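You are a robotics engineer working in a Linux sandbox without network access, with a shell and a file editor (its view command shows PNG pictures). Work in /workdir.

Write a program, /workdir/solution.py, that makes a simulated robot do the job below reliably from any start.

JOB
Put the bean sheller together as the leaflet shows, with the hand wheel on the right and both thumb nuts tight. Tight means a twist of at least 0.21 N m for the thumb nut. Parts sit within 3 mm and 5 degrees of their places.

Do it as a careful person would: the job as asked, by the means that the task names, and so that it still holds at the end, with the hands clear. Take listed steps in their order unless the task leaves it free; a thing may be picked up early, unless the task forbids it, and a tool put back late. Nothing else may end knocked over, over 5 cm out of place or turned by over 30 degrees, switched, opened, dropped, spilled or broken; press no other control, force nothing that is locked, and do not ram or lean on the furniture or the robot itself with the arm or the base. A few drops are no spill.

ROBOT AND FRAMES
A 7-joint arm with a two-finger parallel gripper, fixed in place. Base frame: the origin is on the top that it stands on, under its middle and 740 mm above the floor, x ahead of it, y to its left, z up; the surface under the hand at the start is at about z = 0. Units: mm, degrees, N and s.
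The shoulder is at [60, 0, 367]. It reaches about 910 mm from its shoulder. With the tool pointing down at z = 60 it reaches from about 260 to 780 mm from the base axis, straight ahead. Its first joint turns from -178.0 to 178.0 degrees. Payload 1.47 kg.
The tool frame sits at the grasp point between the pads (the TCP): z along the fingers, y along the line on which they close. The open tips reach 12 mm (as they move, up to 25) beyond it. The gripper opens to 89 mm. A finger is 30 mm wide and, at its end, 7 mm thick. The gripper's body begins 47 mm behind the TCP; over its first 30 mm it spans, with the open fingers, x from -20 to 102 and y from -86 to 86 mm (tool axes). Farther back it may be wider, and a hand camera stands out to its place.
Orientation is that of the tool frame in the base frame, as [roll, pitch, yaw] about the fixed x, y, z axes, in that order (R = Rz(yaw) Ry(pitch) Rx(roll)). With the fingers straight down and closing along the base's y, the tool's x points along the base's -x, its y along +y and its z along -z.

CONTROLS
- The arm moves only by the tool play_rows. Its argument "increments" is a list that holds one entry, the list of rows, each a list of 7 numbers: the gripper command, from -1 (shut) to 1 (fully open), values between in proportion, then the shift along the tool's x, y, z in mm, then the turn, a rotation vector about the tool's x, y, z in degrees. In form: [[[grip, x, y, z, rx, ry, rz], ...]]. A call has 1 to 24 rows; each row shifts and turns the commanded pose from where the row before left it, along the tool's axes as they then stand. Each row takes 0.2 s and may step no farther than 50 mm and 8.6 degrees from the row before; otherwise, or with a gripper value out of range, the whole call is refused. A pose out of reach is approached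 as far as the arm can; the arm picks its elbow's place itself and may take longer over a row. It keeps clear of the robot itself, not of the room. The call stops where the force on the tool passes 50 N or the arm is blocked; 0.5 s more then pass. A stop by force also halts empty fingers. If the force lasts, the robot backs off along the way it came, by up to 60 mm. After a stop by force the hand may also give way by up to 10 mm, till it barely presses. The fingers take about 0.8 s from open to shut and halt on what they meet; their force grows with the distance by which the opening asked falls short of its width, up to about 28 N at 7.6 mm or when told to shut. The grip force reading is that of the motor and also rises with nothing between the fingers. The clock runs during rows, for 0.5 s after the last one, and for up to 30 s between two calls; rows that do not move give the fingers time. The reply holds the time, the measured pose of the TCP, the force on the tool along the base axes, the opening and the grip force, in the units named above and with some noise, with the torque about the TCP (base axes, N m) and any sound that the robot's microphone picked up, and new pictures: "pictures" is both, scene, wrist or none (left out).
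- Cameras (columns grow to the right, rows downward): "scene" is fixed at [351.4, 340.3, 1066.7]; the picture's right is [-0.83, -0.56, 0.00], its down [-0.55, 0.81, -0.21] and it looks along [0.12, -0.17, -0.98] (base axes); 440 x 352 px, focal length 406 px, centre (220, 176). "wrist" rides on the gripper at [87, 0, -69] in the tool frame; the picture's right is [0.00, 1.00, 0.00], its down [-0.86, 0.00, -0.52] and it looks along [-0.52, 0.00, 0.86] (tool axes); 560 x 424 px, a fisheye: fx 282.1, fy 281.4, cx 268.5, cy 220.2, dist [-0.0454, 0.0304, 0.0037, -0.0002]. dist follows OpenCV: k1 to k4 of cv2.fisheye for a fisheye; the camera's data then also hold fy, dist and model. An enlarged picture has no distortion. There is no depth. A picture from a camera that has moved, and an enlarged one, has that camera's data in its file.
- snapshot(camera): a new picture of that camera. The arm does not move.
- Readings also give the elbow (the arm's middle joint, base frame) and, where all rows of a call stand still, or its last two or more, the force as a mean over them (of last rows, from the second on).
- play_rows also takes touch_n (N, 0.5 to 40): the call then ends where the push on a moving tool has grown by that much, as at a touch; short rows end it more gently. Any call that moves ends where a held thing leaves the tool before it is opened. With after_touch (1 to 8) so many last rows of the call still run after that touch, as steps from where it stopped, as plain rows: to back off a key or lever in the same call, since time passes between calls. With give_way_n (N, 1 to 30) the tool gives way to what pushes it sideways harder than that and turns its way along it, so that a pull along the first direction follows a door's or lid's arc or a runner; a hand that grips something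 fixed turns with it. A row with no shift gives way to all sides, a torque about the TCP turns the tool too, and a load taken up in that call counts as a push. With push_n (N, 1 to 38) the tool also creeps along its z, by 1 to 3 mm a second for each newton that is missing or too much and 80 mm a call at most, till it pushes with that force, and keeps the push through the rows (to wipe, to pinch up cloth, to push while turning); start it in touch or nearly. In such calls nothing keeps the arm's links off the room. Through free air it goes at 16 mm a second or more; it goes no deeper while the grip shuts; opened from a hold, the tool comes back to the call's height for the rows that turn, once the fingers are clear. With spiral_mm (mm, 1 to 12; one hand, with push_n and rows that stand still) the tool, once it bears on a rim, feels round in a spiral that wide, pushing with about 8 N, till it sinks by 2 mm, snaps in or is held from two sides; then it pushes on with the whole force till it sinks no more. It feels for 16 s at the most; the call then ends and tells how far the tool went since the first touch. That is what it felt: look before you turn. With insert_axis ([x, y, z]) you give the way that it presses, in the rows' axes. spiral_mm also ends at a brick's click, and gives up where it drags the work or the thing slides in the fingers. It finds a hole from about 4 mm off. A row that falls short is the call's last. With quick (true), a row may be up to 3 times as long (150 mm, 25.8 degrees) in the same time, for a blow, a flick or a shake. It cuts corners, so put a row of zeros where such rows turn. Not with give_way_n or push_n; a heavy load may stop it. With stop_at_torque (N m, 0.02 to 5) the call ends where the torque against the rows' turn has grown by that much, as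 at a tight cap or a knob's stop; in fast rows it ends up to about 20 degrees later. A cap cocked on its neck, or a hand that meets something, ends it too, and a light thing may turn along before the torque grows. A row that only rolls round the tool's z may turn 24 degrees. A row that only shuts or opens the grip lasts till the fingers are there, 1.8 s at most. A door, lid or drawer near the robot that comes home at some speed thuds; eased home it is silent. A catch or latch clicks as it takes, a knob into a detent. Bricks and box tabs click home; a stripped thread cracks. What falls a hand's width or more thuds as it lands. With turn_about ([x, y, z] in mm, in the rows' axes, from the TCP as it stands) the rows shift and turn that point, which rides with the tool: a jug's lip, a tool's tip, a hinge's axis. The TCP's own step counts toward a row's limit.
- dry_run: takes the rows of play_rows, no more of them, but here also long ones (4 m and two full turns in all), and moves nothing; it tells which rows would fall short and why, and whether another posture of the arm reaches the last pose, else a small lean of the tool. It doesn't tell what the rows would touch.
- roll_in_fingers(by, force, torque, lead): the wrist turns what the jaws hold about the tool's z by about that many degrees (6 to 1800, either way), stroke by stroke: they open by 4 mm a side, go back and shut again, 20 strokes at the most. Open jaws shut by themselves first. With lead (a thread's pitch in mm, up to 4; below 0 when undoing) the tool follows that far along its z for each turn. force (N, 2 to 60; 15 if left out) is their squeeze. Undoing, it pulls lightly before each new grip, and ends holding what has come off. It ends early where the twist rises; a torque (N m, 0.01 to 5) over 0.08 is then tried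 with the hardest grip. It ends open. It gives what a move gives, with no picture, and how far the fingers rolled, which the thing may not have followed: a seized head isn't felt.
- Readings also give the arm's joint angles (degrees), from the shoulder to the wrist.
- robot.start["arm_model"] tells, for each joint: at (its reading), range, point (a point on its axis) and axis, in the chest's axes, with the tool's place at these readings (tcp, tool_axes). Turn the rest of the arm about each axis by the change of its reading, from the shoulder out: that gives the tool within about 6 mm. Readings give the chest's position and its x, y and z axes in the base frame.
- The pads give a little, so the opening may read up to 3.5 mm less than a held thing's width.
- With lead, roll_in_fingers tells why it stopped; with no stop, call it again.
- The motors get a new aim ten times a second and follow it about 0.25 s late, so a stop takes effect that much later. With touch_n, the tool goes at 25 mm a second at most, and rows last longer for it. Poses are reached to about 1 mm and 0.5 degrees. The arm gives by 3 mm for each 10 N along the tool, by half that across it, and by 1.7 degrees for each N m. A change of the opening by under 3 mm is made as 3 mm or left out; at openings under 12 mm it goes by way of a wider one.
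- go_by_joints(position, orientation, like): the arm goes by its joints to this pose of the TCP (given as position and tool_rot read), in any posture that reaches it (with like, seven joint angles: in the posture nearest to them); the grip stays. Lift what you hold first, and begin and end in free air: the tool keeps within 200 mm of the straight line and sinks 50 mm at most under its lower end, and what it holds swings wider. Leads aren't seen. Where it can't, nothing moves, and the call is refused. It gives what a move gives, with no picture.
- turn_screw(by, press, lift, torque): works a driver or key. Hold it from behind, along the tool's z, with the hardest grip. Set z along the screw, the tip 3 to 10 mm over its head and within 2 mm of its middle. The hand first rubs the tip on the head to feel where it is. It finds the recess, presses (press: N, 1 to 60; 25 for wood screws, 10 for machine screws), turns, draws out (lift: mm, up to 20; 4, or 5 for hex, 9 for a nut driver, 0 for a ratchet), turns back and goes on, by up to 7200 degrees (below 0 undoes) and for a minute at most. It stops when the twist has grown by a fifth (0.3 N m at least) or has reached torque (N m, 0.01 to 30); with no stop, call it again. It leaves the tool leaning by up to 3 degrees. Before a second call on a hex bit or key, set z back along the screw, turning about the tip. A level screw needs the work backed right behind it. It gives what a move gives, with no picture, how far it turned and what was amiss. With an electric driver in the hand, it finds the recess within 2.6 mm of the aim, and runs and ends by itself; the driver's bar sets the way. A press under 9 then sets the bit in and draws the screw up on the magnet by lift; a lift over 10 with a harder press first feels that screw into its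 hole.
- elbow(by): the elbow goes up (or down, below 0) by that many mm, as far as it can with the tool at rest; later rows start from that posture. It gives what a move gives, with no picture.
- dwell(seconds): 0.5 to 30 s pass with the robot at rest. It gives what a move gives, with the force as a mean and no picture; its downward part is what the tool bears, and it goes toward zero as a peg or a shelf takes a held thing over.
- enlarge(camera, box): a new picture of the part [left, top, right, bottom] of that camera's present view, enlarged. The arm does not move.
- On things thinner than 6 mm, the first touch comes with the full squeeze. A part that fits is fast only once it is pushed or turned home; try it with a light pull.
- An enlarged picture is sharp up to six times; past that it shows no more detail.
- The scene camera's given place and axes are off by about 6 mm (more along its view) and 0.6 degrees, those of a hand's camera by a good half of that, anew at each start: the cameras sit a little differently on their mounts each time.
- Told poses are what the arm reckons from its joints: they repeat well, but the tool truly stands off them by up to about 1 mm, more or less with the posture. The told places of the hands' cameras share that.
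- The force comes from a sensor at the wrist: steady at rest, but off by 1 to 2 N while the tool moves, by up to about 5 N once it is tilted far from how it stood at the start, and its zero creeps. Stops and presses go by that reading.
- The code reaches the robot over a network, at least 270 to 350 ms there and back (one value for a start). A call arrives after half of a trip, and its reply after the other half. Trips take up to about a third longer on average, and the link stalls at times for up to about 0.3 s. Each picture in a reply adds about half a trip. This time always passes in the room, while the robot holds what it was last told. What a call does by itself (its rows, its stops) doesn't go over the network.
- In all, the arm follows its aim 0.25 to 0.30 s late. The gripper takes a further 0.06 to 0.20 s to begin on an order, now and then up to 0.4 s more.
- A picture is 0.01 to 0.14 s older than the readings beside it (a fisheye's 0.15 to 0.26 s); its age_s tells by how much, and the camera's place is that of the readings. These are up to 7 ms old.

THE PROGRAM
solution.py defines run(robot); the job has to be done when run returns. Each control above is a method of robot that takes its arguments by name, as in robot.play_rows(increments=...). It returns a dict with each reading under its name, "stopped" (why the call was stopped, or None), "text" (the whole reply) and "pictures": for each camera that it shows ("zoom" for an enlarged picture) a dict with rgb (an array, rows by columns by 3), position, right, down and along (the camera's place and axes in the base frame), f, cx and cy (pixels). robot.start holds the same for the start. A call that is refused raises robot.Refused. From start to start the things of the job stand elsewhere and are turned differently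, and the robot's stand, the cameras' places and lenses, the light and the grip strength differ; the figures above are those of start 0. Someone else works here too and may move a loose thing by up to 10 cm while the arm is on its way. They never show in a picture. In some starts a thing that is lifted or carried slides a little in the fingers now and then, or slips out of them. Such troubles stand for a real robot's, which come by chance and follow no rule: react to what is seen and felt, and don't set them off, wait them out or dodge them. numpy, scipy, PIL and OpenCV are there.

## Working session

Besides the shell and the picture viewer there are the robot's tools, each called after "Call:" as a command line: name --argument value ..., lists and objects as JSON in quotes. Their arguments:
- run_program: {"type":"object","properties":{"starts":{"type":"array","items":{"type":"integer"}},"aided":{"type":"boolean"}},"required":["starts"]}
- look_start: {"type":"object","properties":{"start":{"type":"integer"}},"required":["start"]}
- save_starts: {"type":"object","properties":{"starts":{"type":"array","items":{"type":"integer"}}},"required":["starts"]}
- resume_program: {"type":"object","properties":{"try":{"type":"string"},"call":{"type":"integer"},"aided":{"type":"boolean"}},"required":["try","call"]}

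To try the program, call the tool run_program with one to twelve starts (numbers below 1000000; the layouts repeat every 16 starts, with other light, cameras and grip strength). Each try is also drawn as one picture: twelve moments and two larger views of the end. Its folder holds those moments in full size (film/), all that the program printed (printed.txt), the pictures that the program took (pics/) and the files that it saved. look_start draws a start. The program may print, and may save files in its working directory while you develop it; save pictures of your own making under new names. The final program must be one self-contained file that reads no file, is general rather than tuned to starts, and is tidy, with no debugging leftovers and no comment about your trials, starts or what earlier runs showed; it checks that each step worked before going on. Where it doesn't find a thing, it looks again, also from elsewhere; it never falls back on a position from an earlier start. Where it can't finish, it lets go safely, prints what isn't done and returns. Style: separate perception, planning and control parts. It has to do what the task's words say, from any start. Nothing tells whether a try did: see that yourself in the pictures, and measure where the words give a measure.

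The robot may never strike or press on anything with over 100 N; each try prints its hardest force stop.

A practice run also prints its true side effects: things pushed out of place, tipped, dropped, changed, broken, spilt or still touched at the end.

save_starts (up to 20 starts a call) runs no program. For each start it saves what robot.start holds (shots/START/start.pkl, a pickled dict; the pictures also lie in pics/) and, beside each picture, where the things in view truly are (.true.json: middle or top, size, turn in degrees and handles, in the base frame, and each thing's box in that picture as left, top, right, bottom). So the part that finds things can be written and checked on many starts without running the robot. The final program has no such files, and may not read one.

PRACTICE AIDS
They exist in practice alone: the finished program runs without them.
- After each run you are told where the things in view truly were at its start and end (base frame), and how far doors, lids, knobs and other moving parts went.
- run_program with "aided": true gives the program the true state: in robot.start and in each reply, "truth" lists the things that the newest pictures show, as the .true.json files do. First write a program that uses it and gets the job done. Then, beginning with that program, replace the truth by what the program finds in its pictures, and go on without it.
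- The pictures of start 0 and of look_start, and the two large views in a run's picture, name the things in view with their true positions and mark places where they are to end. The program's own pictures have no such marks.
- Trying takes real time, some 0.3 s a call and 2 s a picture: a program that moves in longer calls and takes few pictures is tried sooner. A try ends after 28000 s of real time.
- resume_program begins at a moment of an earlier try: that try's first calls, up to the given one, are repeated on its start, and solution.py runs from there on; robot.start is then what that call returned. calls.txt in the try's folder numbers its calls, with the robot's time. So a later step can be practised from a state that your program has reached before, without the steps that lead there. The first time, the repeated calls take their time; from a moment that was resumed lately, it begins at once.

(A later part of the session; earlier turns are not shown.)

```bash
cd /workdir && wc -l src/*.py && cat src/00_head.py src/10_shapes.py src/15_parts.py
```

```text
   176 src/00_head.py
   111 src/10_shapes.py
   175 src/15_parts.py
   214 src/20_vision.py
   110 src/22_fit.py
   276 src/24_chart.py
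    85 src/40_kin.py
   330 src/42_plan.py
   195 src/50_arm.py
   155 src/55_scout.py
   287 src/60_job.py
  2114 total
"""Assemble the bean sheller.

The file has five parts: geometry, the parts' shapes, perception, planning and
control; the job itself comes last. Units are mm, degrees and N, and a pose is
a 4 x 4 matrix in the base frame unless a name says otherwise.
"""
import copy
import itertools
from contextlib import suppress
from dataclasses import dataclass, field, replace
from functools import cached_property, lru_cache

import cv2
import numpy as np
from scipy.spatial import ConvexHull
from scipy.spatial.transform import Rotation


# --------------------------------------------------------------------------
# Geometry
# --------------------------------------------------------------------------

X, Y, Z = np.eye(3)


def pose(position=(0, 0, 0), rotation=None):
    matrix = np.eye(4)
    matrix[:3, 3] = position
    if rotation is not None:
        matrix[:3, :3] = rotation
    return matrix


def shift(x=0.0, y=0.0, z=0.0):
    return pose((x, y, z))


def turn(axis, degrees):
    """The pose that turns about a unit axis through the origin."""
    return pose(rotation=cv2.Rodrigues(np.radians(degrees) * np.asarray(axis, float))[0])


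def twist(vector):
    """The pose for a small shift (mm) and rotation vector (radians)."""
    return pose(vector[:3], cv2.Rodrigues(np.array(vector[3:], float))[0])


def inverse(matrix):
    return pose(-matrix[:3, :3].T @ matrix[:3, 3], matrix[:3, :3].T)


def carry(matrix, points):
    return np.asarray(points, float) @ matrix[:3, :3].T + matrix[:3, 3]


def unit(vectors):
    return vectors / np.maximum(np.linalg.norm(vectors, axis=-1, keepdims=True), 1e-9)


def rotation_vector(matrix):
    return Rotation.from_matrix(matrix[:3, :3]).as_rotvec()


def angle_between(a, b):
    return float(np.degrees(np.arccos(np.clip(unit(a) @ unit(b), -1, 1))))


def heading(vector):
    return float(np.degrees(np.arctan2(vector[1], vector[0])))


def wrap(degrees):
    return (degrees + 180) % 360 - 180


def blend(start, end, share):
    """The pose that lies the given share of the way from start to end."""
    swing = rotation_vector(inverse(start) @ end) * share
    return pose(start[:3, 3] + (end[:3, 3] - start[:3, 3]) * share,
                start[:3, :3] @ cv2.Rodrigues(swing)[0])


def box(x, y, z):
    return np.array(list(itertools.product(x, y, z)), float)


def prism(x, outline):
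    """An outline in the y-z plane drawn out along x."""
    return np.array([(a, b, c) for a in x for b, c in outline], float)


def lathe(profile, axis, sides=32):
    """A round body about the x or z axis from (place along the axis, radius) pairs."""
    angles = np.arange(sides) * 2 * np.pi / sides
    points = np.array([(radius * np.cos(a), radius * np.sin(a), along)
                       for along, radius in profile for a in angles])
    return points[:, [2, 0, 1]] if axis == "x" else points


def circle(centre, radius):
    return lathe([(0, radius)], "z", 20) + centre


def surface_points(pieces, spacing):
    """Points strewn over the faces of convex pieces, their corners among them."""
    points = []
    for corners in pieces:
        for triangle in corners[ConvexHull(corners).simplices]:
            count = int(np.linalg.norm(triangle - np.roll(triangle, 1, 0), axis=1).max() / spacing) + 1
            shares = np.array([(i, j, count - i - j) for i in range(count + 1) for j in range(count + 1 - i)])
            points.append(shares @ triangle / count)
    points = np.vstack(points)
    _, distinct = np.unique(np.round(points / spacing).astype(int), axis=0, return_index=True)
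    return np.vstack([points[distinct]] + list(pieces))


class Shape:
    """A union of convex pieces, each of one colour, with lines drawn on it."""

    def __init__(self, pieces, marks=()):
        self.pieces = [corners for _, corners in pieces]
        self.colours = [colour for colour, _ in pieces]
        self.corners = np.vstack(self.pieces + list(marks))
        self.low, self.high = self.corners.min(0), self.corners.max(0)
        self.middle = (self.low + self.high) / 2
        self.radius = float(np.linalg.norm(self.corners - self.middle, axis=1).max())
        planes, self.first_plane, edges, normals, base = [], [], [], [], 0
        for corners in self.pieces:
            hull = ConvexHull(corners)
            self.first_plane.append(len(planes))
            _, distinct = np.unique(hull.equations.round(4) + 0.0, axis=0, return_index=True)
            planes.extend(hull.equations[distinct])
            for face, neighbours in enumerate(hull.neighbors):
                for corner, other in enumerate(neighbours):
                    sides = hull.equations[[face, other], :3]
                    if face < other and sides[0] @ sides[1] < 0.9999:
                        edges.append(base + np.delete(hull.simplices[face], corner))
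                        normals.append(sides)
            base += len(corners)
        self.drawn = np.arange(len(edges) + sum(map(len, marks))) >= len(edges)
        for loop in marks:
            edges.extend(base + np.array([i, (i + 1) % len(loop)]) for i in range(len(loop)))
            normals.extend([(Z, Z)] * len(loop))
            base += len(loop)
        self.planes, self.edges, self.edge_normals = map(np.array, (planes, edges, normals))
        self.sharp = np.einsum("ij,ij->i", *self.edge_normals.transpose(1, 0, 2)) < 0.8

    @cached_property
    def skin(self):
        return surface_points(self.pieces, 6)

    @cached_property
    def wires(self):
        """Points along the lines between each piece's corners, for a lens that bends them."""
        shares = np.linspace(0, 1, 7)[:, None, None, None]
        return [corners if len(corners) > 16 else (corners * shares + corners[:, None] * (1 - shares)).reshape(-1, 3)
                for corners in self.pieces]

    def lowest(self, place):
        return float(carry(place, self.corners)[:, 2].min())

    def cast(self, origin, rays):
        """How far along each ray the shape is met (inf for a miss), and the normal there."""
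        slope = rays @ self.planes[:, :3].T
        height = self.planes[:, :3] @ origin + self.planes[:, 3]
        reach = -height / np.where(np.abs(slope) < 1e-12, 1e-12, slope)
        entries = np.where(slope < 0, reach, -np.inf)
        enter = np.maximum.reduceat(entries, self.first_plane, axis=1)
        leave = np.minimum.reduceat(np.where(slope < 0, np.inf, reach), self.first_plane, axis=1)
        depth = np.where((enter < leave) & (enter > 0), enter, np.inf).min(1)
        return depth, self.planes[np.abs(entries - np.nan_to_num(depth, posinf=0)[:, None]).argmin(1), :3]

    def distance(self, points):
        """A lower bound of each point's distance from the shape; below 0 inside."""
        heights = points @ self.planes[:, :3].T + self.planes[:, 3]
        return np.maximum.reduceat(heights, self.first_plane, axis=1).min(1)


# --------------------------------------------------------------------------
# The shapes of the parts and of the robot
# --------------------------------------------------------------------------

# In the frame's own axes x runs along the rollers to the hand wheel, y to the back.
BASE_TOP, SOCKET_FLOOR, SLOT_FLOOR, POST_TOP, NUT_FLOOR, STUD_TOP = 13.1, 14.0, 43.8, 101.2, 113.0, 125.0
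POST_X, SLOT_Y, STUD_Y, SOCKET_Y = 60.5, 10.2, 30.0, -30.1
BEARING_HEIGHT, SHAFT_HEIGHT = 28.0, 19.0
GUARD_TOP, GUARD_HOLE_Y = 13.7, 17.1


def frame_shape():
    pieces = [("green", box((-95, 95), (-60, 60), (0, BASE_TOP)))]
    for side in (-1, 1):
        x = (side * POST_X - 4.9, side * POST_X + 4.9)
        pieces.append(("green", box(x, (SLOT_Y - 25.1, SLOT_Y + 25.1), (BASE_TOP, SLOT_FLOOR))))
        for way in (-1, 1):
            post = [(12.5, SLOT_FLOOR), (25.1, SLOT_FLOOR), (25.1, POST_TOP), (14.5, POST_TOP), (12.5, POST_TOP - 3)]
            pieces.append(("green", prism(x, [(SLOT_Y + way * y, z) for y, z in post])))
        stud = lathe([(POST_TOP, 3), (STUD_TOP - 1, 3), (STUD_TOP, 2)], "z", 12)
        pieces.append(("steel", stud + (side * POST_X, STUD_Y, 0)))
        pieces.append(("green", box((side * 29, side * 34), (SOCKET_Y - 17, SOCKET_Y + 17), (BASE_TOP, 26.6))))
        pieces.append(("green", box((-29, 29), (SOCKET_Y + side * 12, SOCKET_Y + side * 17), (BASE_TOP, 26.6))))
    label = box((-89.9, -43.3), (-52.3, -36.2), (BASE_TOP,))[[0, 1, 3, 2]]
    return Shape(pieces, [label])


def bearing_shape():
    pieces = []
    for x, wide, foot in (((-9.55, -5.6), 17.1, 12.5), ((5.6, 9.55), 17.1, 12.5), ((-5.6, 5.6), 12.05, 11.7)):
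        pieces.append(("brass", prism(x, [(-foot, 0), (foot, 0), (wide, 14), (-wide, 14)])))
        for way in (-1, 1):
            ear = [(5.5, 14), (wide, 14), (wide, BEARING_HEIGHT), (7, BEARING_HEIGHT), (5.5, BEARING_HEIGHT - 2)]
            pieces.append(("brass", prism(x, [(way * y, z) for y, z in ear])))
    return Shape(pieces)


def roller_shape(colour, wheel):
    pieces = [("steel", lathe([(-72, 5), (74 if wheel else 72, 5)], "x", 12)),
              (colour, lathe([(-50, 11.6), (-48, 13.55), (48, 13.55), (50, 11.6)], "x", 24))]
    if wheel:
        pieces.append(("black", lathe([(74, 29.5), (76.4, 31.9), (85.6, 31.9), (88, 29.5)], "x")))
    return Shape(pieces)


def chute_shape():
    pieces = [box((-28, 28), (-11.1, 11.1), (0, 13.6)), box((-19.7, 19.7), (-6.1, 6.1), (13.6, 58)),
              box((-30.1, 30.1), (-22.1, 22.1), (58, 61))]
    pieces += [box((side * 26.2, side * 30.1), (-22.1, 22.1), (61, 73)) for side in (-1, 1)]
    return Shape([("grey", piece) for piece in pieces])


def guard_shape():
    pieces = [box((-72, 72), (-27.5, 27.5), (7, GUARD_TOP)), box((-27.6, 27.6), (-9.6, 4.6), (GUARD_TOP, 36))]
    pieces += [box((side * 50.8, side * 70), (-26, 26), (0, 7)) for side in (-1, 1)]
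    holes = [circle((side * POST_X, GUARD_HOLE_Y, GUARD_TOP), 3.7) for side in (-1, 1)]
    return Shape([("green", piece) for piece in pieces], holes)


def nut_shape():
    return Shape([("black", lathe([(5.8, 13.95), (18, 13.95)], "z")), ("black", lathe([(0, 8), (5.8, 8)], "z", 20))],
                 [circle((0, 0, 18), 3.4)])


def rest_shape():
    pieces = [box((-70, 70), (-62, 62), (0, 4))]
    for side in (-1, 1):
        x = (side * 53, side * 63)
        pieces.append(box(x, (-54, 54), (4, 31)))
        pieces += [box(x, (y - 3, y + 3), (31, 39)) for y in (-45.5, -26.5, 26.5, 45.5)]
    return Shape([("brown", piece) for piece in pieces])


def leaflet_shape():
    return Shape([("white", prism((-210, 210), [(-96.5, 2), (-94, 0), (57, 263), (54.5, 265)])),
                  ("white", box((-210, 210), (-96.5, 96.5), (0, 3)))])


def tip_reach(opening):
    """How far the finger tips stand beyond the TCP; the linkage swings them forward as they close."""
    return float(np.sqrt(54.7 ** 2 - (opening / 2 - 7.5) ** 2) - 29.2)


def finger_pieces(opening):
    half, tip = opening / 2, tip_reach(opening)
    link = [(half + 6, tip - 42), (half + 16, tip - 38), (half + 36, tip - 58), (min(half + 52, 87), tip - 70),
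            (min(half + 52, 87), tip - 82), (50, -92), (12, -47)]
    pieces = []
    for side in (-1, 1):
        pieces += [box((-15.5, 15.5), (side * half, side * (half + 7)), (tip - 42, tip)),
                   box((-8.5, 8.5), (side * (half + 7), side * (half + 13.5)), (tip - 45, tip - 9)),
                   prism((-15, 15), [(side * y, z) for y, z in link])]
    return pieces


@lru_cache(maxsize=None)
def hand_shape(opening):
    return Shape([("black", piece) for piece in finger_pieces(opening) + [HAND_BODY]])


HAND_BODY = np.vstack([box((-22, 22), (-51, 51), (-47,)), box((-37, 37), (-51, 51), (-130, -150))])
HAND_FITTINGS = [box((-59, -30), (-19, 19), (-122, -82)), box((72, 114), (-20, 20), (-106, -62)),
                 np.vstack([box((30,), (-8, 8), (-136, -112)), box((80,), (-8, 8), (-106, -84))]),
                 lathe([(-290, 48), (-150, 48)], "z", 12)]
STAND = Shape([("black", box((-139, 139), (-137, 214), (68, 101))),
               ("grey", lathe([(0, 125), (68, 125)], "z", 16)),
               ("black", lathe([(101, 48), (1100, 48)], "z", 12) + (-100, 165, 0))])
ARM_BASE = Shape([("white", lathe([(101, 68), (430, 68)], "z", 16) + (60, 0, 0))])
ROBOT_BASE = [(STAND, np.eye(4)), (ARM_BASE, np.eye(4))]


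# --------------------------------------------------------------------------
# The parts: how they lie, how they can be held and where they belong
# --------------------------------------------------------------------------

@dataclass(eq=False)
class Grip:
    """The tool's pose in a part's frame. Only a grip that `fits` serves to build the part in."""
    tool: np.ndarray
    width: float
    cost: float
    fits: bool

    @property
    def opening(self):
        return self.width + 14


def grips_about(centre, closing, width, depths, leans=(-60, -45, -30, -20, -10, 0, 10, 20, 30, 45, 60), cost=0.0, fits=True):
    """Grips that close along one axis, from above or leaning, with the tips this far past the centre."""
    down = unit(closing * closing[2] - Z) if abs(closing[2]) < 0.99 else X
    upright = pose(rotation=np.array([np.cross(closing, down), closing, down]).T)
    return [Grip(pose(centre) @ upright @ turn(Y, lean) @ turn(Z, flip) @ shift(z=depth - tip_reach(width)),
                 width, cost + 0.6 * rank, fits)
            for rank, depth in enumerate(depths) for lean in leans for flip in (0, 180)]


def grips_round(centre, closing, width, depths=(4, -1)):
    """Grips from all round one axis, to stand a fallen part up."""
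    return grips_about(centre, closing, width, depths, range(-180, 180, 15), cost=1.5, fits=False)


@dataclass(eq=False)
class Kind:
    name: str
    shape: Shape
    colour: str
    grips: list = field(default_factory=list)
    alike: list = field(default_factory=lambda: [np.eye(4)])
    fallen: list = field(default_factory=list)
    upright: np.ndarray = field(default_factory=lambda: np.eye(4))
    cradled: list = field(default_factory=list)

    def angle_apart(self, one, other):
        """The least turn, in degrees, between two poses of the part."""
        trace = max(np.sum(one[:3, :3] * (other @ same)[:3, :3]) for same in self.alike)
        return np.degrees(np.arccos(np.clip((trace - 1) / 2, -1, 1)))

    def lying(self, attitude):
        """The pose on the table, with its middle over the origin, for a rotation of the shape."""
        middle = carry(attitude, self.shape.middle)
        return shift(-middle[0], -middle[1], -self.shape.lowest(attitude)) @ attitude


def roller_kind(name, colour, wheel):
    grips = []
    for roll, x in itertools.product((0, -20, 20, -40, 40), (18, 0, -18)):
        off_balance = abs(x - 18 * wheel) / 18
        grips += grips_about((x, 0, 0), turn(X, roll)[:3, 1], 27.1, (7, 2), cost=1.5 * off_balance)
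    ends = (0,) if wheel else (0, 180)
    alike = [turn(X, roll) @ turn(Z, end) for end in ends for roll in (0, -20, 20, -40, 40)]
    return Kind(name, roller_shape(colour, wheel), colour, grips, alike, upright=turn(Y, -8.4 * wheel),
                cradled=[shift(z=36)])


END_FOR_END = [np.eye(4), turn(Z, 180)]
FRAME = Kind("frame", frame_shape(), "green")
REST = Kind("roller rest", rest_shape(), "brown", alike=END_FOR_END)
LEAFLET = Kind("leaflet", leaflet_shape(), "white")
BEARING = Kind("bearing", bearing_shape(), "brass",
               grips_about((0, 0, 20), X, 19.1, (4, 0)) + grips_round((0, 0, 15), X, 19.1)
               + grips_round((0, 0, 17), Y, 34.2),
               END_FOR_END, [turn(Y, 90), turn(X, 90), turn(X, 180)])
DRIVE_ROLLER = roller_kind("drive roller", "black", wheel=True)
PRESSURE_ROLLER = roller_kind("pressure roller", "cream", wheel=False)
CHUTE = Kind("chute", chute_shape(), "grey",
             grips_about((0, 0, 66), X, 60.2, (7,)) + grips_round((0, 0, 64), X, 60.2)
             + grips_round((0, 0, 34), X, 39.4) + grips_round((0, 0, 34), Y, 12.2),
             END_FOR_END, [turn(X, 79.3), turn(Y, 87.9), turn(X, 180)])
GUARD = Kind("guard", guard_shape(), "green",
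             grips_about((0, -2.5, 27), Y, 13.9, (9, 3, -1))
             + grips_about((0, -2.5, 27), X, 55.8, (9, 3, -1), cost=0.5))
NUT = Kind("thumb nut", nut_shape(), "black",
           [replace(grip, fits=grip.fits and abs(grip.tool[2, 2]) > 0.999)
            for yaw in range(0, 180, 30)
            for grip in grips_about((0, 0, 12), turn(Z, yaw)[:3, 0], 27.9, (5, -1), range(-135, 136, 15))],
           [turn(Z, yaw) for yaw in range(0, 360, 30)], [turn(X, 180), turn(X, 90)])


@dataclass(eq=False)
class Seat:
    """Where a part belongs in the frame, and heights over that: where it starts to enter, under which it
    has surely entered, and to which the hand must be able to bring it."""
    name: str
    kind: Kind
    place: np.ndarray
    entry: float
    entered: float = 2.0
    release: float = 0.0


def bearing_seats(name, floor):
    entry = POST_TOP - floor
    return [Seat(f"{side} {name} bearing", BEARING, shift(x, SLOT_Y, floor), entry, entry - 14, entry - 19)
            for side, x in (("left", -POST_X), ("right", POST_X))]


def roller_seat(kind, floor):
    return Seat(kind.name, kind, shift(0, SLOT_Y, floor + SHAFT_HEIGHT), 23.0, 3.0)


UPPER_FLOOR = SLOT_FLOOR + BEARING_HEIGHT
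SEATS = [*bearing_seats("lower", SLOT_FLOOR), roller_seat(DRIVE_ROLLER, SLOT_FLOOR),
         *bearing_seats("upper", UPPER_FLOOR), roller_seat(PRESSURE_ROLLER, UPPER_FLOOR),
         Seat("chute", CHUTE, shift(0, SOCKET_Y, SOCKET_FLOOR), 13.0),
         Seat("guard", GUARD, shift(0, STUD_Y - GUARD_HOLE_Y, POST_TOP), STUD_TOP - POST_TOP),
         *[Seat(f"{side} thumb nut", NUT, shift(x, STUD_Y, NUT_FLOOR), STUD_TOP - NUT_FLOOR, 9.0)
           for side, x in (("left", -POST_X), ("right", POST_X))]]


@dataclass(eq=False)
class Thing:
    kind: Kind
    place: np.ndarray

    @property
    def middle(self):
        return carry(self.place, self.kind.shape.middle)

    @property
    def body(self):
        return self.kind.shape, self.place


@dataclass
class Load:
    """A part in the fingers, with its pose in the tool's frame."""
    kind: Kind
    place: np.ndarray
    grip: Grip


@dataclass
class World:
    """What is known: loose things, built-in parts, other clutter, the table, the walls and what the hand holds."""
    things: list = field(default_factory=list)
    built: dict = field(default_factory=dict)
    clutter: list = field(default_factory=list)
    table_edges: list = field(default_factory=list)
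    walls: list = field(default_factory=list)
    load: Load = None

    def of_kind(self, kind):
        return [thing for thing in self.things if thing.kind is kind]

    @property
    def frame(self):
        return self.of_kind(FRAME)[0]

    def riders(self, frame, without=None):
        """Shapes and poses of the built-in parts, for a pose of the frame."""
        return [(seat.kind.shape, frame @ place) for seat, place in self.built.items() if seat is not without]

    def built_bodies(self, without=None):
        return self.riders(self.frame.place, without) if self.built else []

    def lacking(self, kind):
        """How many things of a kind are still to be found."""
        wanted = sum(seat.kind is kind and seat not in self.built for seat in SEATS) if kind.grips else 1
        return wanted - len(self.of_kind(kind)) - bool(self.load and self.load.kind is kind)

    def bodies(self, without=None):
        """Shapes and poses of all things and built-in parts, but for one thing or the part in one seat."""
        return [thing.body for thing in self.things if thing is not without] + self.built_bodies(without)
```

```bash
cd /workdir && cat src/20_vision.py src/22_fit.py
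```

```text
# --------------------------------------------------------------------------
# Perception: pictures and edge fitting
# --------------------------------------------------------------------------

class Camera:
    """A camera's lens and told pose; `mount` corrects the latter."""

    def __init__(self, picture, mount=None):
        axes = np.array([picture["right"], picture["down"], picture["along"]], float).T
        self.told = pose(picture["position"], Rotation.from_matrix(axes).as_matrix())
        self.mount = np.eye(4) if mount is None else mount
        self.focal = np.array([picture["f"], picture.get("fy", picture["f"])], float)
        self.centre = np.array([picture["cx"], picture["cy"]], float) - 0.5
        self.fisheye = picture["dist"] if picture.get("model") == "fisheye" else None
        self.size = np.array(picture["rgb"].shape[1::-1])

    @property
    def camera(self):
        return self.told @ self.mount

    def _bend(self, angle):
        return angle * (1 + sum(k * angle ** (2 * i + 2) for i, k in enumerate(self.fisheye)))

    def project(self, points):
        local = carry(inverse(self.camera), points)
        if self.fisheye is None:
            flat = local[..., :2] / np.maximum(local[..., 2:], 1e-3)
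        else:
            off_axis = np.maximum(np.linalg.norm(local[..., :2], axis=-1, keepdims=True), 1e-9)
            flat = local[..., :2] / off_axis * self._bend(np.arctan2(off_axis, local[..., 2:]))
        return flat * self.focal + self.centre

    def rays(self, pixels):
        flat = (np.asarray(pixels, float) - self.centre) / self.focal
        if self.fisheye is None:
            local = unit(np.concatenate([flat, np.ones_like(flat[..., :1])], -1))
        else:
            angles = np.linspace(0, 1.6, 400)
            angle = np.interp(np.linalg.norm(flat, axis=-1, keepdims=True), self._bend(angles), angles)
            local = np.concatenate([unit(flat) * np.sin(angle), np.cos(angle)], -1)
        return local @ self.camera[:3, :3].T

    def on_level(self, pixels, height):
        """Where the pixels' rays meet the level plane at that height."""
        eye, rays = self.camera[:3, 3], self.rays(pixels)
        return eye + rays * ((height - eye[2]) / np.minimum(rays[..., 2:], -1e-3))

    def shows(self, pixels, border=0):
        return ((pixels >= border) & (pixels <= self.size - 1 - border)).all(-1)

    def pixels_per_mm(self, point):
        return self.focal[0] / np.linalg.norm(point - self.camera[:3, 3])

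    def resized(self, factor):
        """The same camera with fewer or more pixels."""
        other = copy.copy(self)
        other.size = np.round(self.size * factor).astype(int)
        factors = other.size / self.size
        other.focal, other.centre = self.focal * factors, (self.centre + 0.5) * factors - 0.5
        return other


class View(Camera):
    """A picture with its camera, and the (shape, pose) pairs of the hand that block the view."""

    def __init__(self, picture, mount=None, hidden_by=()):
        super().__init__(picture, mount)
        self.rgb = picture["rgb"]
        self.hidden_by = list(hidden_by)
        self.smooth = cv2.GaussianBlur(self.rgb.astype(np.float32), (0, 0), 0.9)
        self.edge_fields = {}

    def sample(self, pixels, image=None):
        pixels = pixels.astype(np.float32)
        return cv2.remap(self.smooth if image is None else image, pixels[..., 0], pixels[..., 1],
                         cv2.INTER_LINEAR, borderMode=cv2.BORDER_REPLICATE)

    @cached_property
    def outside(self):
        """The pixels beyond the rim of the fisheye's round picture."""
        rows, columns = np.indices(self.rgb.shape[:2])
        return (np.hypot(columns - self.centre[0], rows - self.centre[1]) > 1.03 * self.focal[0]) & (self.fisheye is not None)

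    def edge_field(self, slack):
        slack = 1.5 * 1.4 ** max(round(np.log(slack / 1.5) / np.log(1.4)), 0)
        if slack not in self.edge_fields:
            self.edge_fields[slack] = EdgeField(self, slack)
        return self.edge_fields[slack]


def depth_along(bodies, eye, rays):
    """The nearest hit of each ray on any of the (shape, pose) pairs."""
    depth = np.full(len(rays), np.inf)
    for shape, place in bodies:
        towards = carry(place, shape.middle) - eye
        near = np.linalg.norm(np.cross(rays, towards), axis=1) < shape.radius
        if near.any():
            hits, _ = shape.cast(carry(inverse(place), eye), rays[near] @ place[:3, :3])
            depth[near] = np.minimum(depth[near], hits)
    return depth


@dataclass
class Outline:
    """Points on the edges that a shape should show in a view, in the shape's frame."""
    points: np.ndarray
    tangents: np.ndarray
    contour: np.ndarray
    edge: np.ndarray
    share: np.ndarray


def outline(shape, place, view, others=(), spacing=7.0):
    eye = carry(inverse(place), view.camera[:3, 3])
    start, end = shape.corners[shape.edges[:, 0]], shape.corners[shape.edges[:, 1]]
    facing = np.einsum("ijk,ik->ij", shape.edge_normals, eye - start) > 0
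    wanted = (facing[:, 0] != facing[:, 1]) | (facing.all(1) & (shape.sharp | shape.drawn))
    lengths = np.linalg.norm(np.cross(end - start, unit(start - eye)), axis=1) * wanted
    scale = view.pixels_per_mm(carry(place, shape.middle))
    ends = np.cumsum(lengths)
    marks = np.arange(0.37, ends[-1], max(spacing / scale, ends[-1] / 1500))
    edge = np.searchsorted(ends, marks)
    share = 1 - (ends[edge] - marks) / lengths[edge]
    points = start[edge] + (end - start)[edge] * share[:, None]
    tangents = unit(end - start)[edge]
    keep = view.shows(view.project(carry(place, points)), 4)
    points, tangents, edge, share = points[keep], tangents[keep], edge[keep], share[keep]

    distance = np.linalg.norm(points - eye, axis=1)
    across = unit(np.cross(tangents, points - eye)) * 0.08
    left, left_normal = shape.cast(eye, unit(points + across - eye))
    right, right_normal = shape.cast(eye, unit(points - across - eye))
    with np.errstate(invalid="ignore"):
        step = np.abs(left - right) > 2.0
    crease = np.einsum("ij,ij->i", left_normal, right_normal) < 0.8
    keep = (np.maximum(left, right) > distance - 0.4) & (step | crease | shape.drawn[edge])
    covered = depth_along(list(others) + view.hidden_by, view.camera[:3, 3],
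                          unit(points - eye) @ place[:3, :3].T)
    keep &= covered > distance - 0.5
    contour = np.isinf(np.maximum(left, right))
    return Outline(points[keep], tangents[keep], contour[keep], edge[keep], share[keep])


class EdgeMatch:
    """The picture's edges that lie near an outline, searched across each of its points."""
    KEPT = 3
    LEAST_CONTRAST = 0.011

    def __init__(self, view, lines, place, reach):
        self.view, self.lines = view, lines
        points = carry(place, lines.points)
        self.origin = view.project(points)
        along = unit(view.project(points + 0.1 * lines.tangents @ place[:3, :3].T) - self.origin)
        self.normal = along[:, ::-1] * (1, -1)
        steps = np.arange(-np.ceil(reach) - 2, np.ceil(reach) + 2.1)
        grid = self.origin[:, None] + self.normal[:, None] * steps[:, None]
        profile = sum(view.sample(grid + along[:, None] * slide) for slide in (-3, -1.5, 0, 1.5, 3)) / 5
        slope = np.linalg.norm(profile[:, 2:] - profile[:, :-2], axis=2) / 2
        level = np.linalg.norm(profile[:, 1:-1], axis=2)[:, 1:-1] + 60
        before, here, after = slope[:, :-2], slope[:, 1:-1], slope[:, 2:]
        contrast = np.where((here >= before) & (here > after), here / level, 0)
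        offsets = steps[2:-2] + 0.5 * (before - after) / np.minimum(before - 2 * here + after, -1e-6)
        best = np.argsort(-contrast, axis=1)[:, :self.KEPT]
        self.offsets = np.take_along_axis(offsets, best, 1)
        contrast = np.take_along_axis(contrast, best, 1)
        self.strength = np.where(contrast > self.LEAST_CONTRAST,
                                 np.minimum(contrast / 0.04, 1) * np.sqrt(contrast / (contrast[:, :1] + 1e-9)), 0)

    def residuals(self, place, spread):
        """Each point's miss in pixels and its weight; spread is the miss still expected."""
        moved = np.einsum("ij,ij->i", self.view.project(carry(place, self.lines.points)) - self.origin,
                          self.normal)
        misses = self.offsets - moved[:, None]
        weights = self.strength * np.exp(-0.5 * (misses / spread) ** 2)
        pick = weights.argmax(1)[:, None]
        return np.take_along_axis(misses, pick, 1)[:, 0], np.take_along_axis(weights, pick, 1)[:, 0]

    def gradient(self, place):
        """How each point's pixel moves across its edge per mm that it shifts in the base frame."""
        points = carry(place, self.lines.points)
        here = self.view.project(points)
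        return np.stack([np.einsum("ij,ij->i", self.view.project(points + 0.01 * axis) - here, self.normal)
                         for axis in np.eye(3)], 1) / 0.01


class EdgeField:
    """How well each place of a picture suits an edge of each direction, within `slack` pixels."""
    DIRECTIONS = 8

    def __init__(self, view, slack):
        self.view = view
        self.shrink = min(1.0, 1.5 / slack)
        small = cv2.resize(view.smooth, None, fx=self.shrink, fy=self.shrink, interpolation=cv2.INTER_AREA)
        level = np.linalg.norm(small, axis=2) + 60
        along_x, along_y = (cv2.Sobel(small, -1, *order) / 8 for order in ((1, 0), (0, 1)))
        whole = (along_x ** 2 + along_y ** 2).sum(2) + 1e-6
        maps = []
        for angle in np.arange(self.DIRECTIONS) * np.pi / self.DIRECTIONS:
            power = ((np.cos(angle) * along_x + np.sin(angle) * along_y) ** 2).sum(2)
            contrast = np.sqrt(power) / level
            suits = (contrast ** 2 / (contrast ** 2 + 0.025 ** 2) * (power / whole) ** 3).astype(np.float32)
            maps.append(cv2.GaussianBlur(suits, (0, 0), 0.6 * slack * self.shrink))
        self.maps = np.array(maps)

    def scores(self, lines, place, shifts):
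        """The mean suit of an outline for each of several small shifts from a pose."""
        points = carry(place, lines.points)
        along = self.view.project(points + 0.1 * lines.tangents @ place[:3, :3].T) - self.view.project(points)
        direction = np.round(np.arctan2(along[:, 0], -along[:, 1]) / np.pi * self.DIRECTIONS).astype(int)
        pixels = self.view.project(points + shifts[:, None])
        cells = np.clip(((pixels + 0.5) * self.shrink).astype(int), 0, np.array(self.maps.shape[:0:-1]) - 1)
        return self.maps[direction % self.DIRECTIONS, cells[..., 1], cells[..., 0]].mean(1)


# --------------------------------------------------------------------------
# Perception: the pose of a known shape
# --------------------------------------------------------------------------

@dataclass
class Leeway:
    """How far a pose may be off, along and about given axes; their z is the normal of its plane of play."""
    shifts: tuple
    turns: tuple
    axes: np.ndarray = field(default_factory=lambda: np.eye(3))

    def stiffness(self):
        both = np.kron(np.eye(2), self.axes)
        return both @ np.diag(np.r_[self.shifts, np.radians(self.turns)] ** -2.0) @ both.T


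CONVINCING = 0.45  # the share of a shape's edges that a picture has to bear out
ON_TABLE = Leeway((5, 5, 0.3), (0.1, 0.1, 5))
ANYHOW = Leeway((5, 5, 5), (3, 3, 3))


@dataclass
class Fit:
    """A fitted pose, the share of its edges that the pictures bear out, and what they tell of it."""
    place: np.ndarray
    support: float = 0.0
    information: np.ndarray = None


def nudged(place, pivot, step):
    return pose(pivot) @ twist(step) @ pose(-pivot) @ place


def offset_between(start, end, pivot):
    change = end @ inverse(start)
    return np.r_[carry(change, pivot) - pivot, rotation_vector(change)]


def search(shape, place, view, others, reach, swing, axes=np.eye(3)):
    """The pose within reach (mm) and swing (degrees) in a plane whose outline suits the picture best."""
    pivot = carry(place, shape.middle)
    scale = view.pixels_per_mm(pivot)
    while True:
        step = reach / 6
        lines = outline(shape, place, view, others, spacing=max(6, shape.radius * scale / 18))
        if len(lines.points) < 10:
            return place
        count = int(min(np.radians(swing) * 0.7 * shape.radius / step + 0.9, 10))
        turned = [nudged(place, pivot, np.r_[0, 0, 0, axes[:, 2] * np.radians(swing) * i / max(count, 1)])
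                  for i in range(-count, count + 1)]
        shifts = box(range(-6, 7), range(-6, 7), (0,)) * step @ axes.T
        scores = np.array([view.edge_field(step * scale).scores(lines, option, shifts) for option in turned])
        best_turn, best_shift = np.unravel_index(scores.argmax(), scores.shape)
        place = pose(shifts[best_shift]) @ turned[best_turn]
        if step < 1 or step * scale < 2:
            return place
        reach, swing = 1.5 * step, 1.5 * swing / max(count, 1)


def refine(shape, start, views, others, leeway, slacks=(1.4, 0.7, 0.4)):
    """Pull a shape's outline on to the edges that lie within ever less slack (mm), against the leeway."""
    place, pivot, stiffness = start, carry(start, shape.middle), leeway.stiffness()
    for slack in slacks:
        matches = []
        for view in views:
            lines, scale = outline(shape, place, view, others), view.pixels_per_mm(pivot)
            if len(lines.points) >= 10:
                matches.append((EdgeMatch(view, lines, place, 1.5 * slack * scale + 2), scale))
        if not matches:
            return Fit(start)
        for _ in range(4):
            information, pull, borne_out = np.zeros((6, 6)), np.zeros(6), []
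            for match, scale in matches:
                misses, weights = match.residuals(place, max(0.7 * slack * scale, 1.0))
                borne_out.append(weights)
                gradient = match.gradient(place)
                rows = np.c_[gradient, np.cross(carry(place, match.lines.points) - pivot, gradient)]
                weights = weights / max(0.2 * scale, 0.7) ** 2 / max(len(weights) / 100, 2)
                information += rows.T @ (rows * weights[:, None])
                pull += rows.T @ (weights * misses)
            pull -= stiffness @ offset_between(start, place, pivot)
            place = nudged(place, pivot, np.linalg.solve(information + stiffness, pull))
    return Fit(place, float(np.concatenate(borne_out).mean()), information)


def calibrate(shape, place, views):
    """The camera's true seat on the hand, and the pose of a thing on the table seen from several sides."""
    mount = np.eye(4)
    posture_error = np.linalg.inv(Leeway((0.4, 0.4, 0.4), (0.06, 0.06, 0.06)).stiffness())
    for reach in (9, 2):
        pivot = carry(place, shape.middle)
        information, pull = np.zeros((12, 12)), np.zeros(12)
        information[:6, :6] = Leeway((4, 4, 4), (0.4, 0.4, 0.4)).stiffness()
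        pull[:6] = -information[:6, :6] @ offset_between(np.eye(4), mount, np.zeros(3))
        information[6:, 6:] = Leeway((20, 20, 0.01), (0.01, 0.01, 20)).stiffness()
        for view in views:
            view.mount = mount
            fit = refine(shape, search(shape, place, view, (), reach, 2), [view], (), ANYHOW)
            if fit.support < 0.3:
                continue
            weight = np.linalg.inv(np.linalg.inv(fit.information + ANYHOW.stiffness()) + posture_error)
            axes, arm = view.camera[:3, :3], pivot - view.camera[:3, 3]
            rows = np.c_[np.block([[axes, np.cross(axes.T, arm).T], [np.zeros((3, 3)), axes]]), -np.eye(6)]
            information += rows.T @ weight @ rows
            pull -= rows.T @ weight @ offset_between(place, fit.place, pivot)
        step = np.linalg.solve(information, pull)
        mount, place = mount @ twist(step[:6]), nudged(place, pivot, step[6:])
    return mount, place
```

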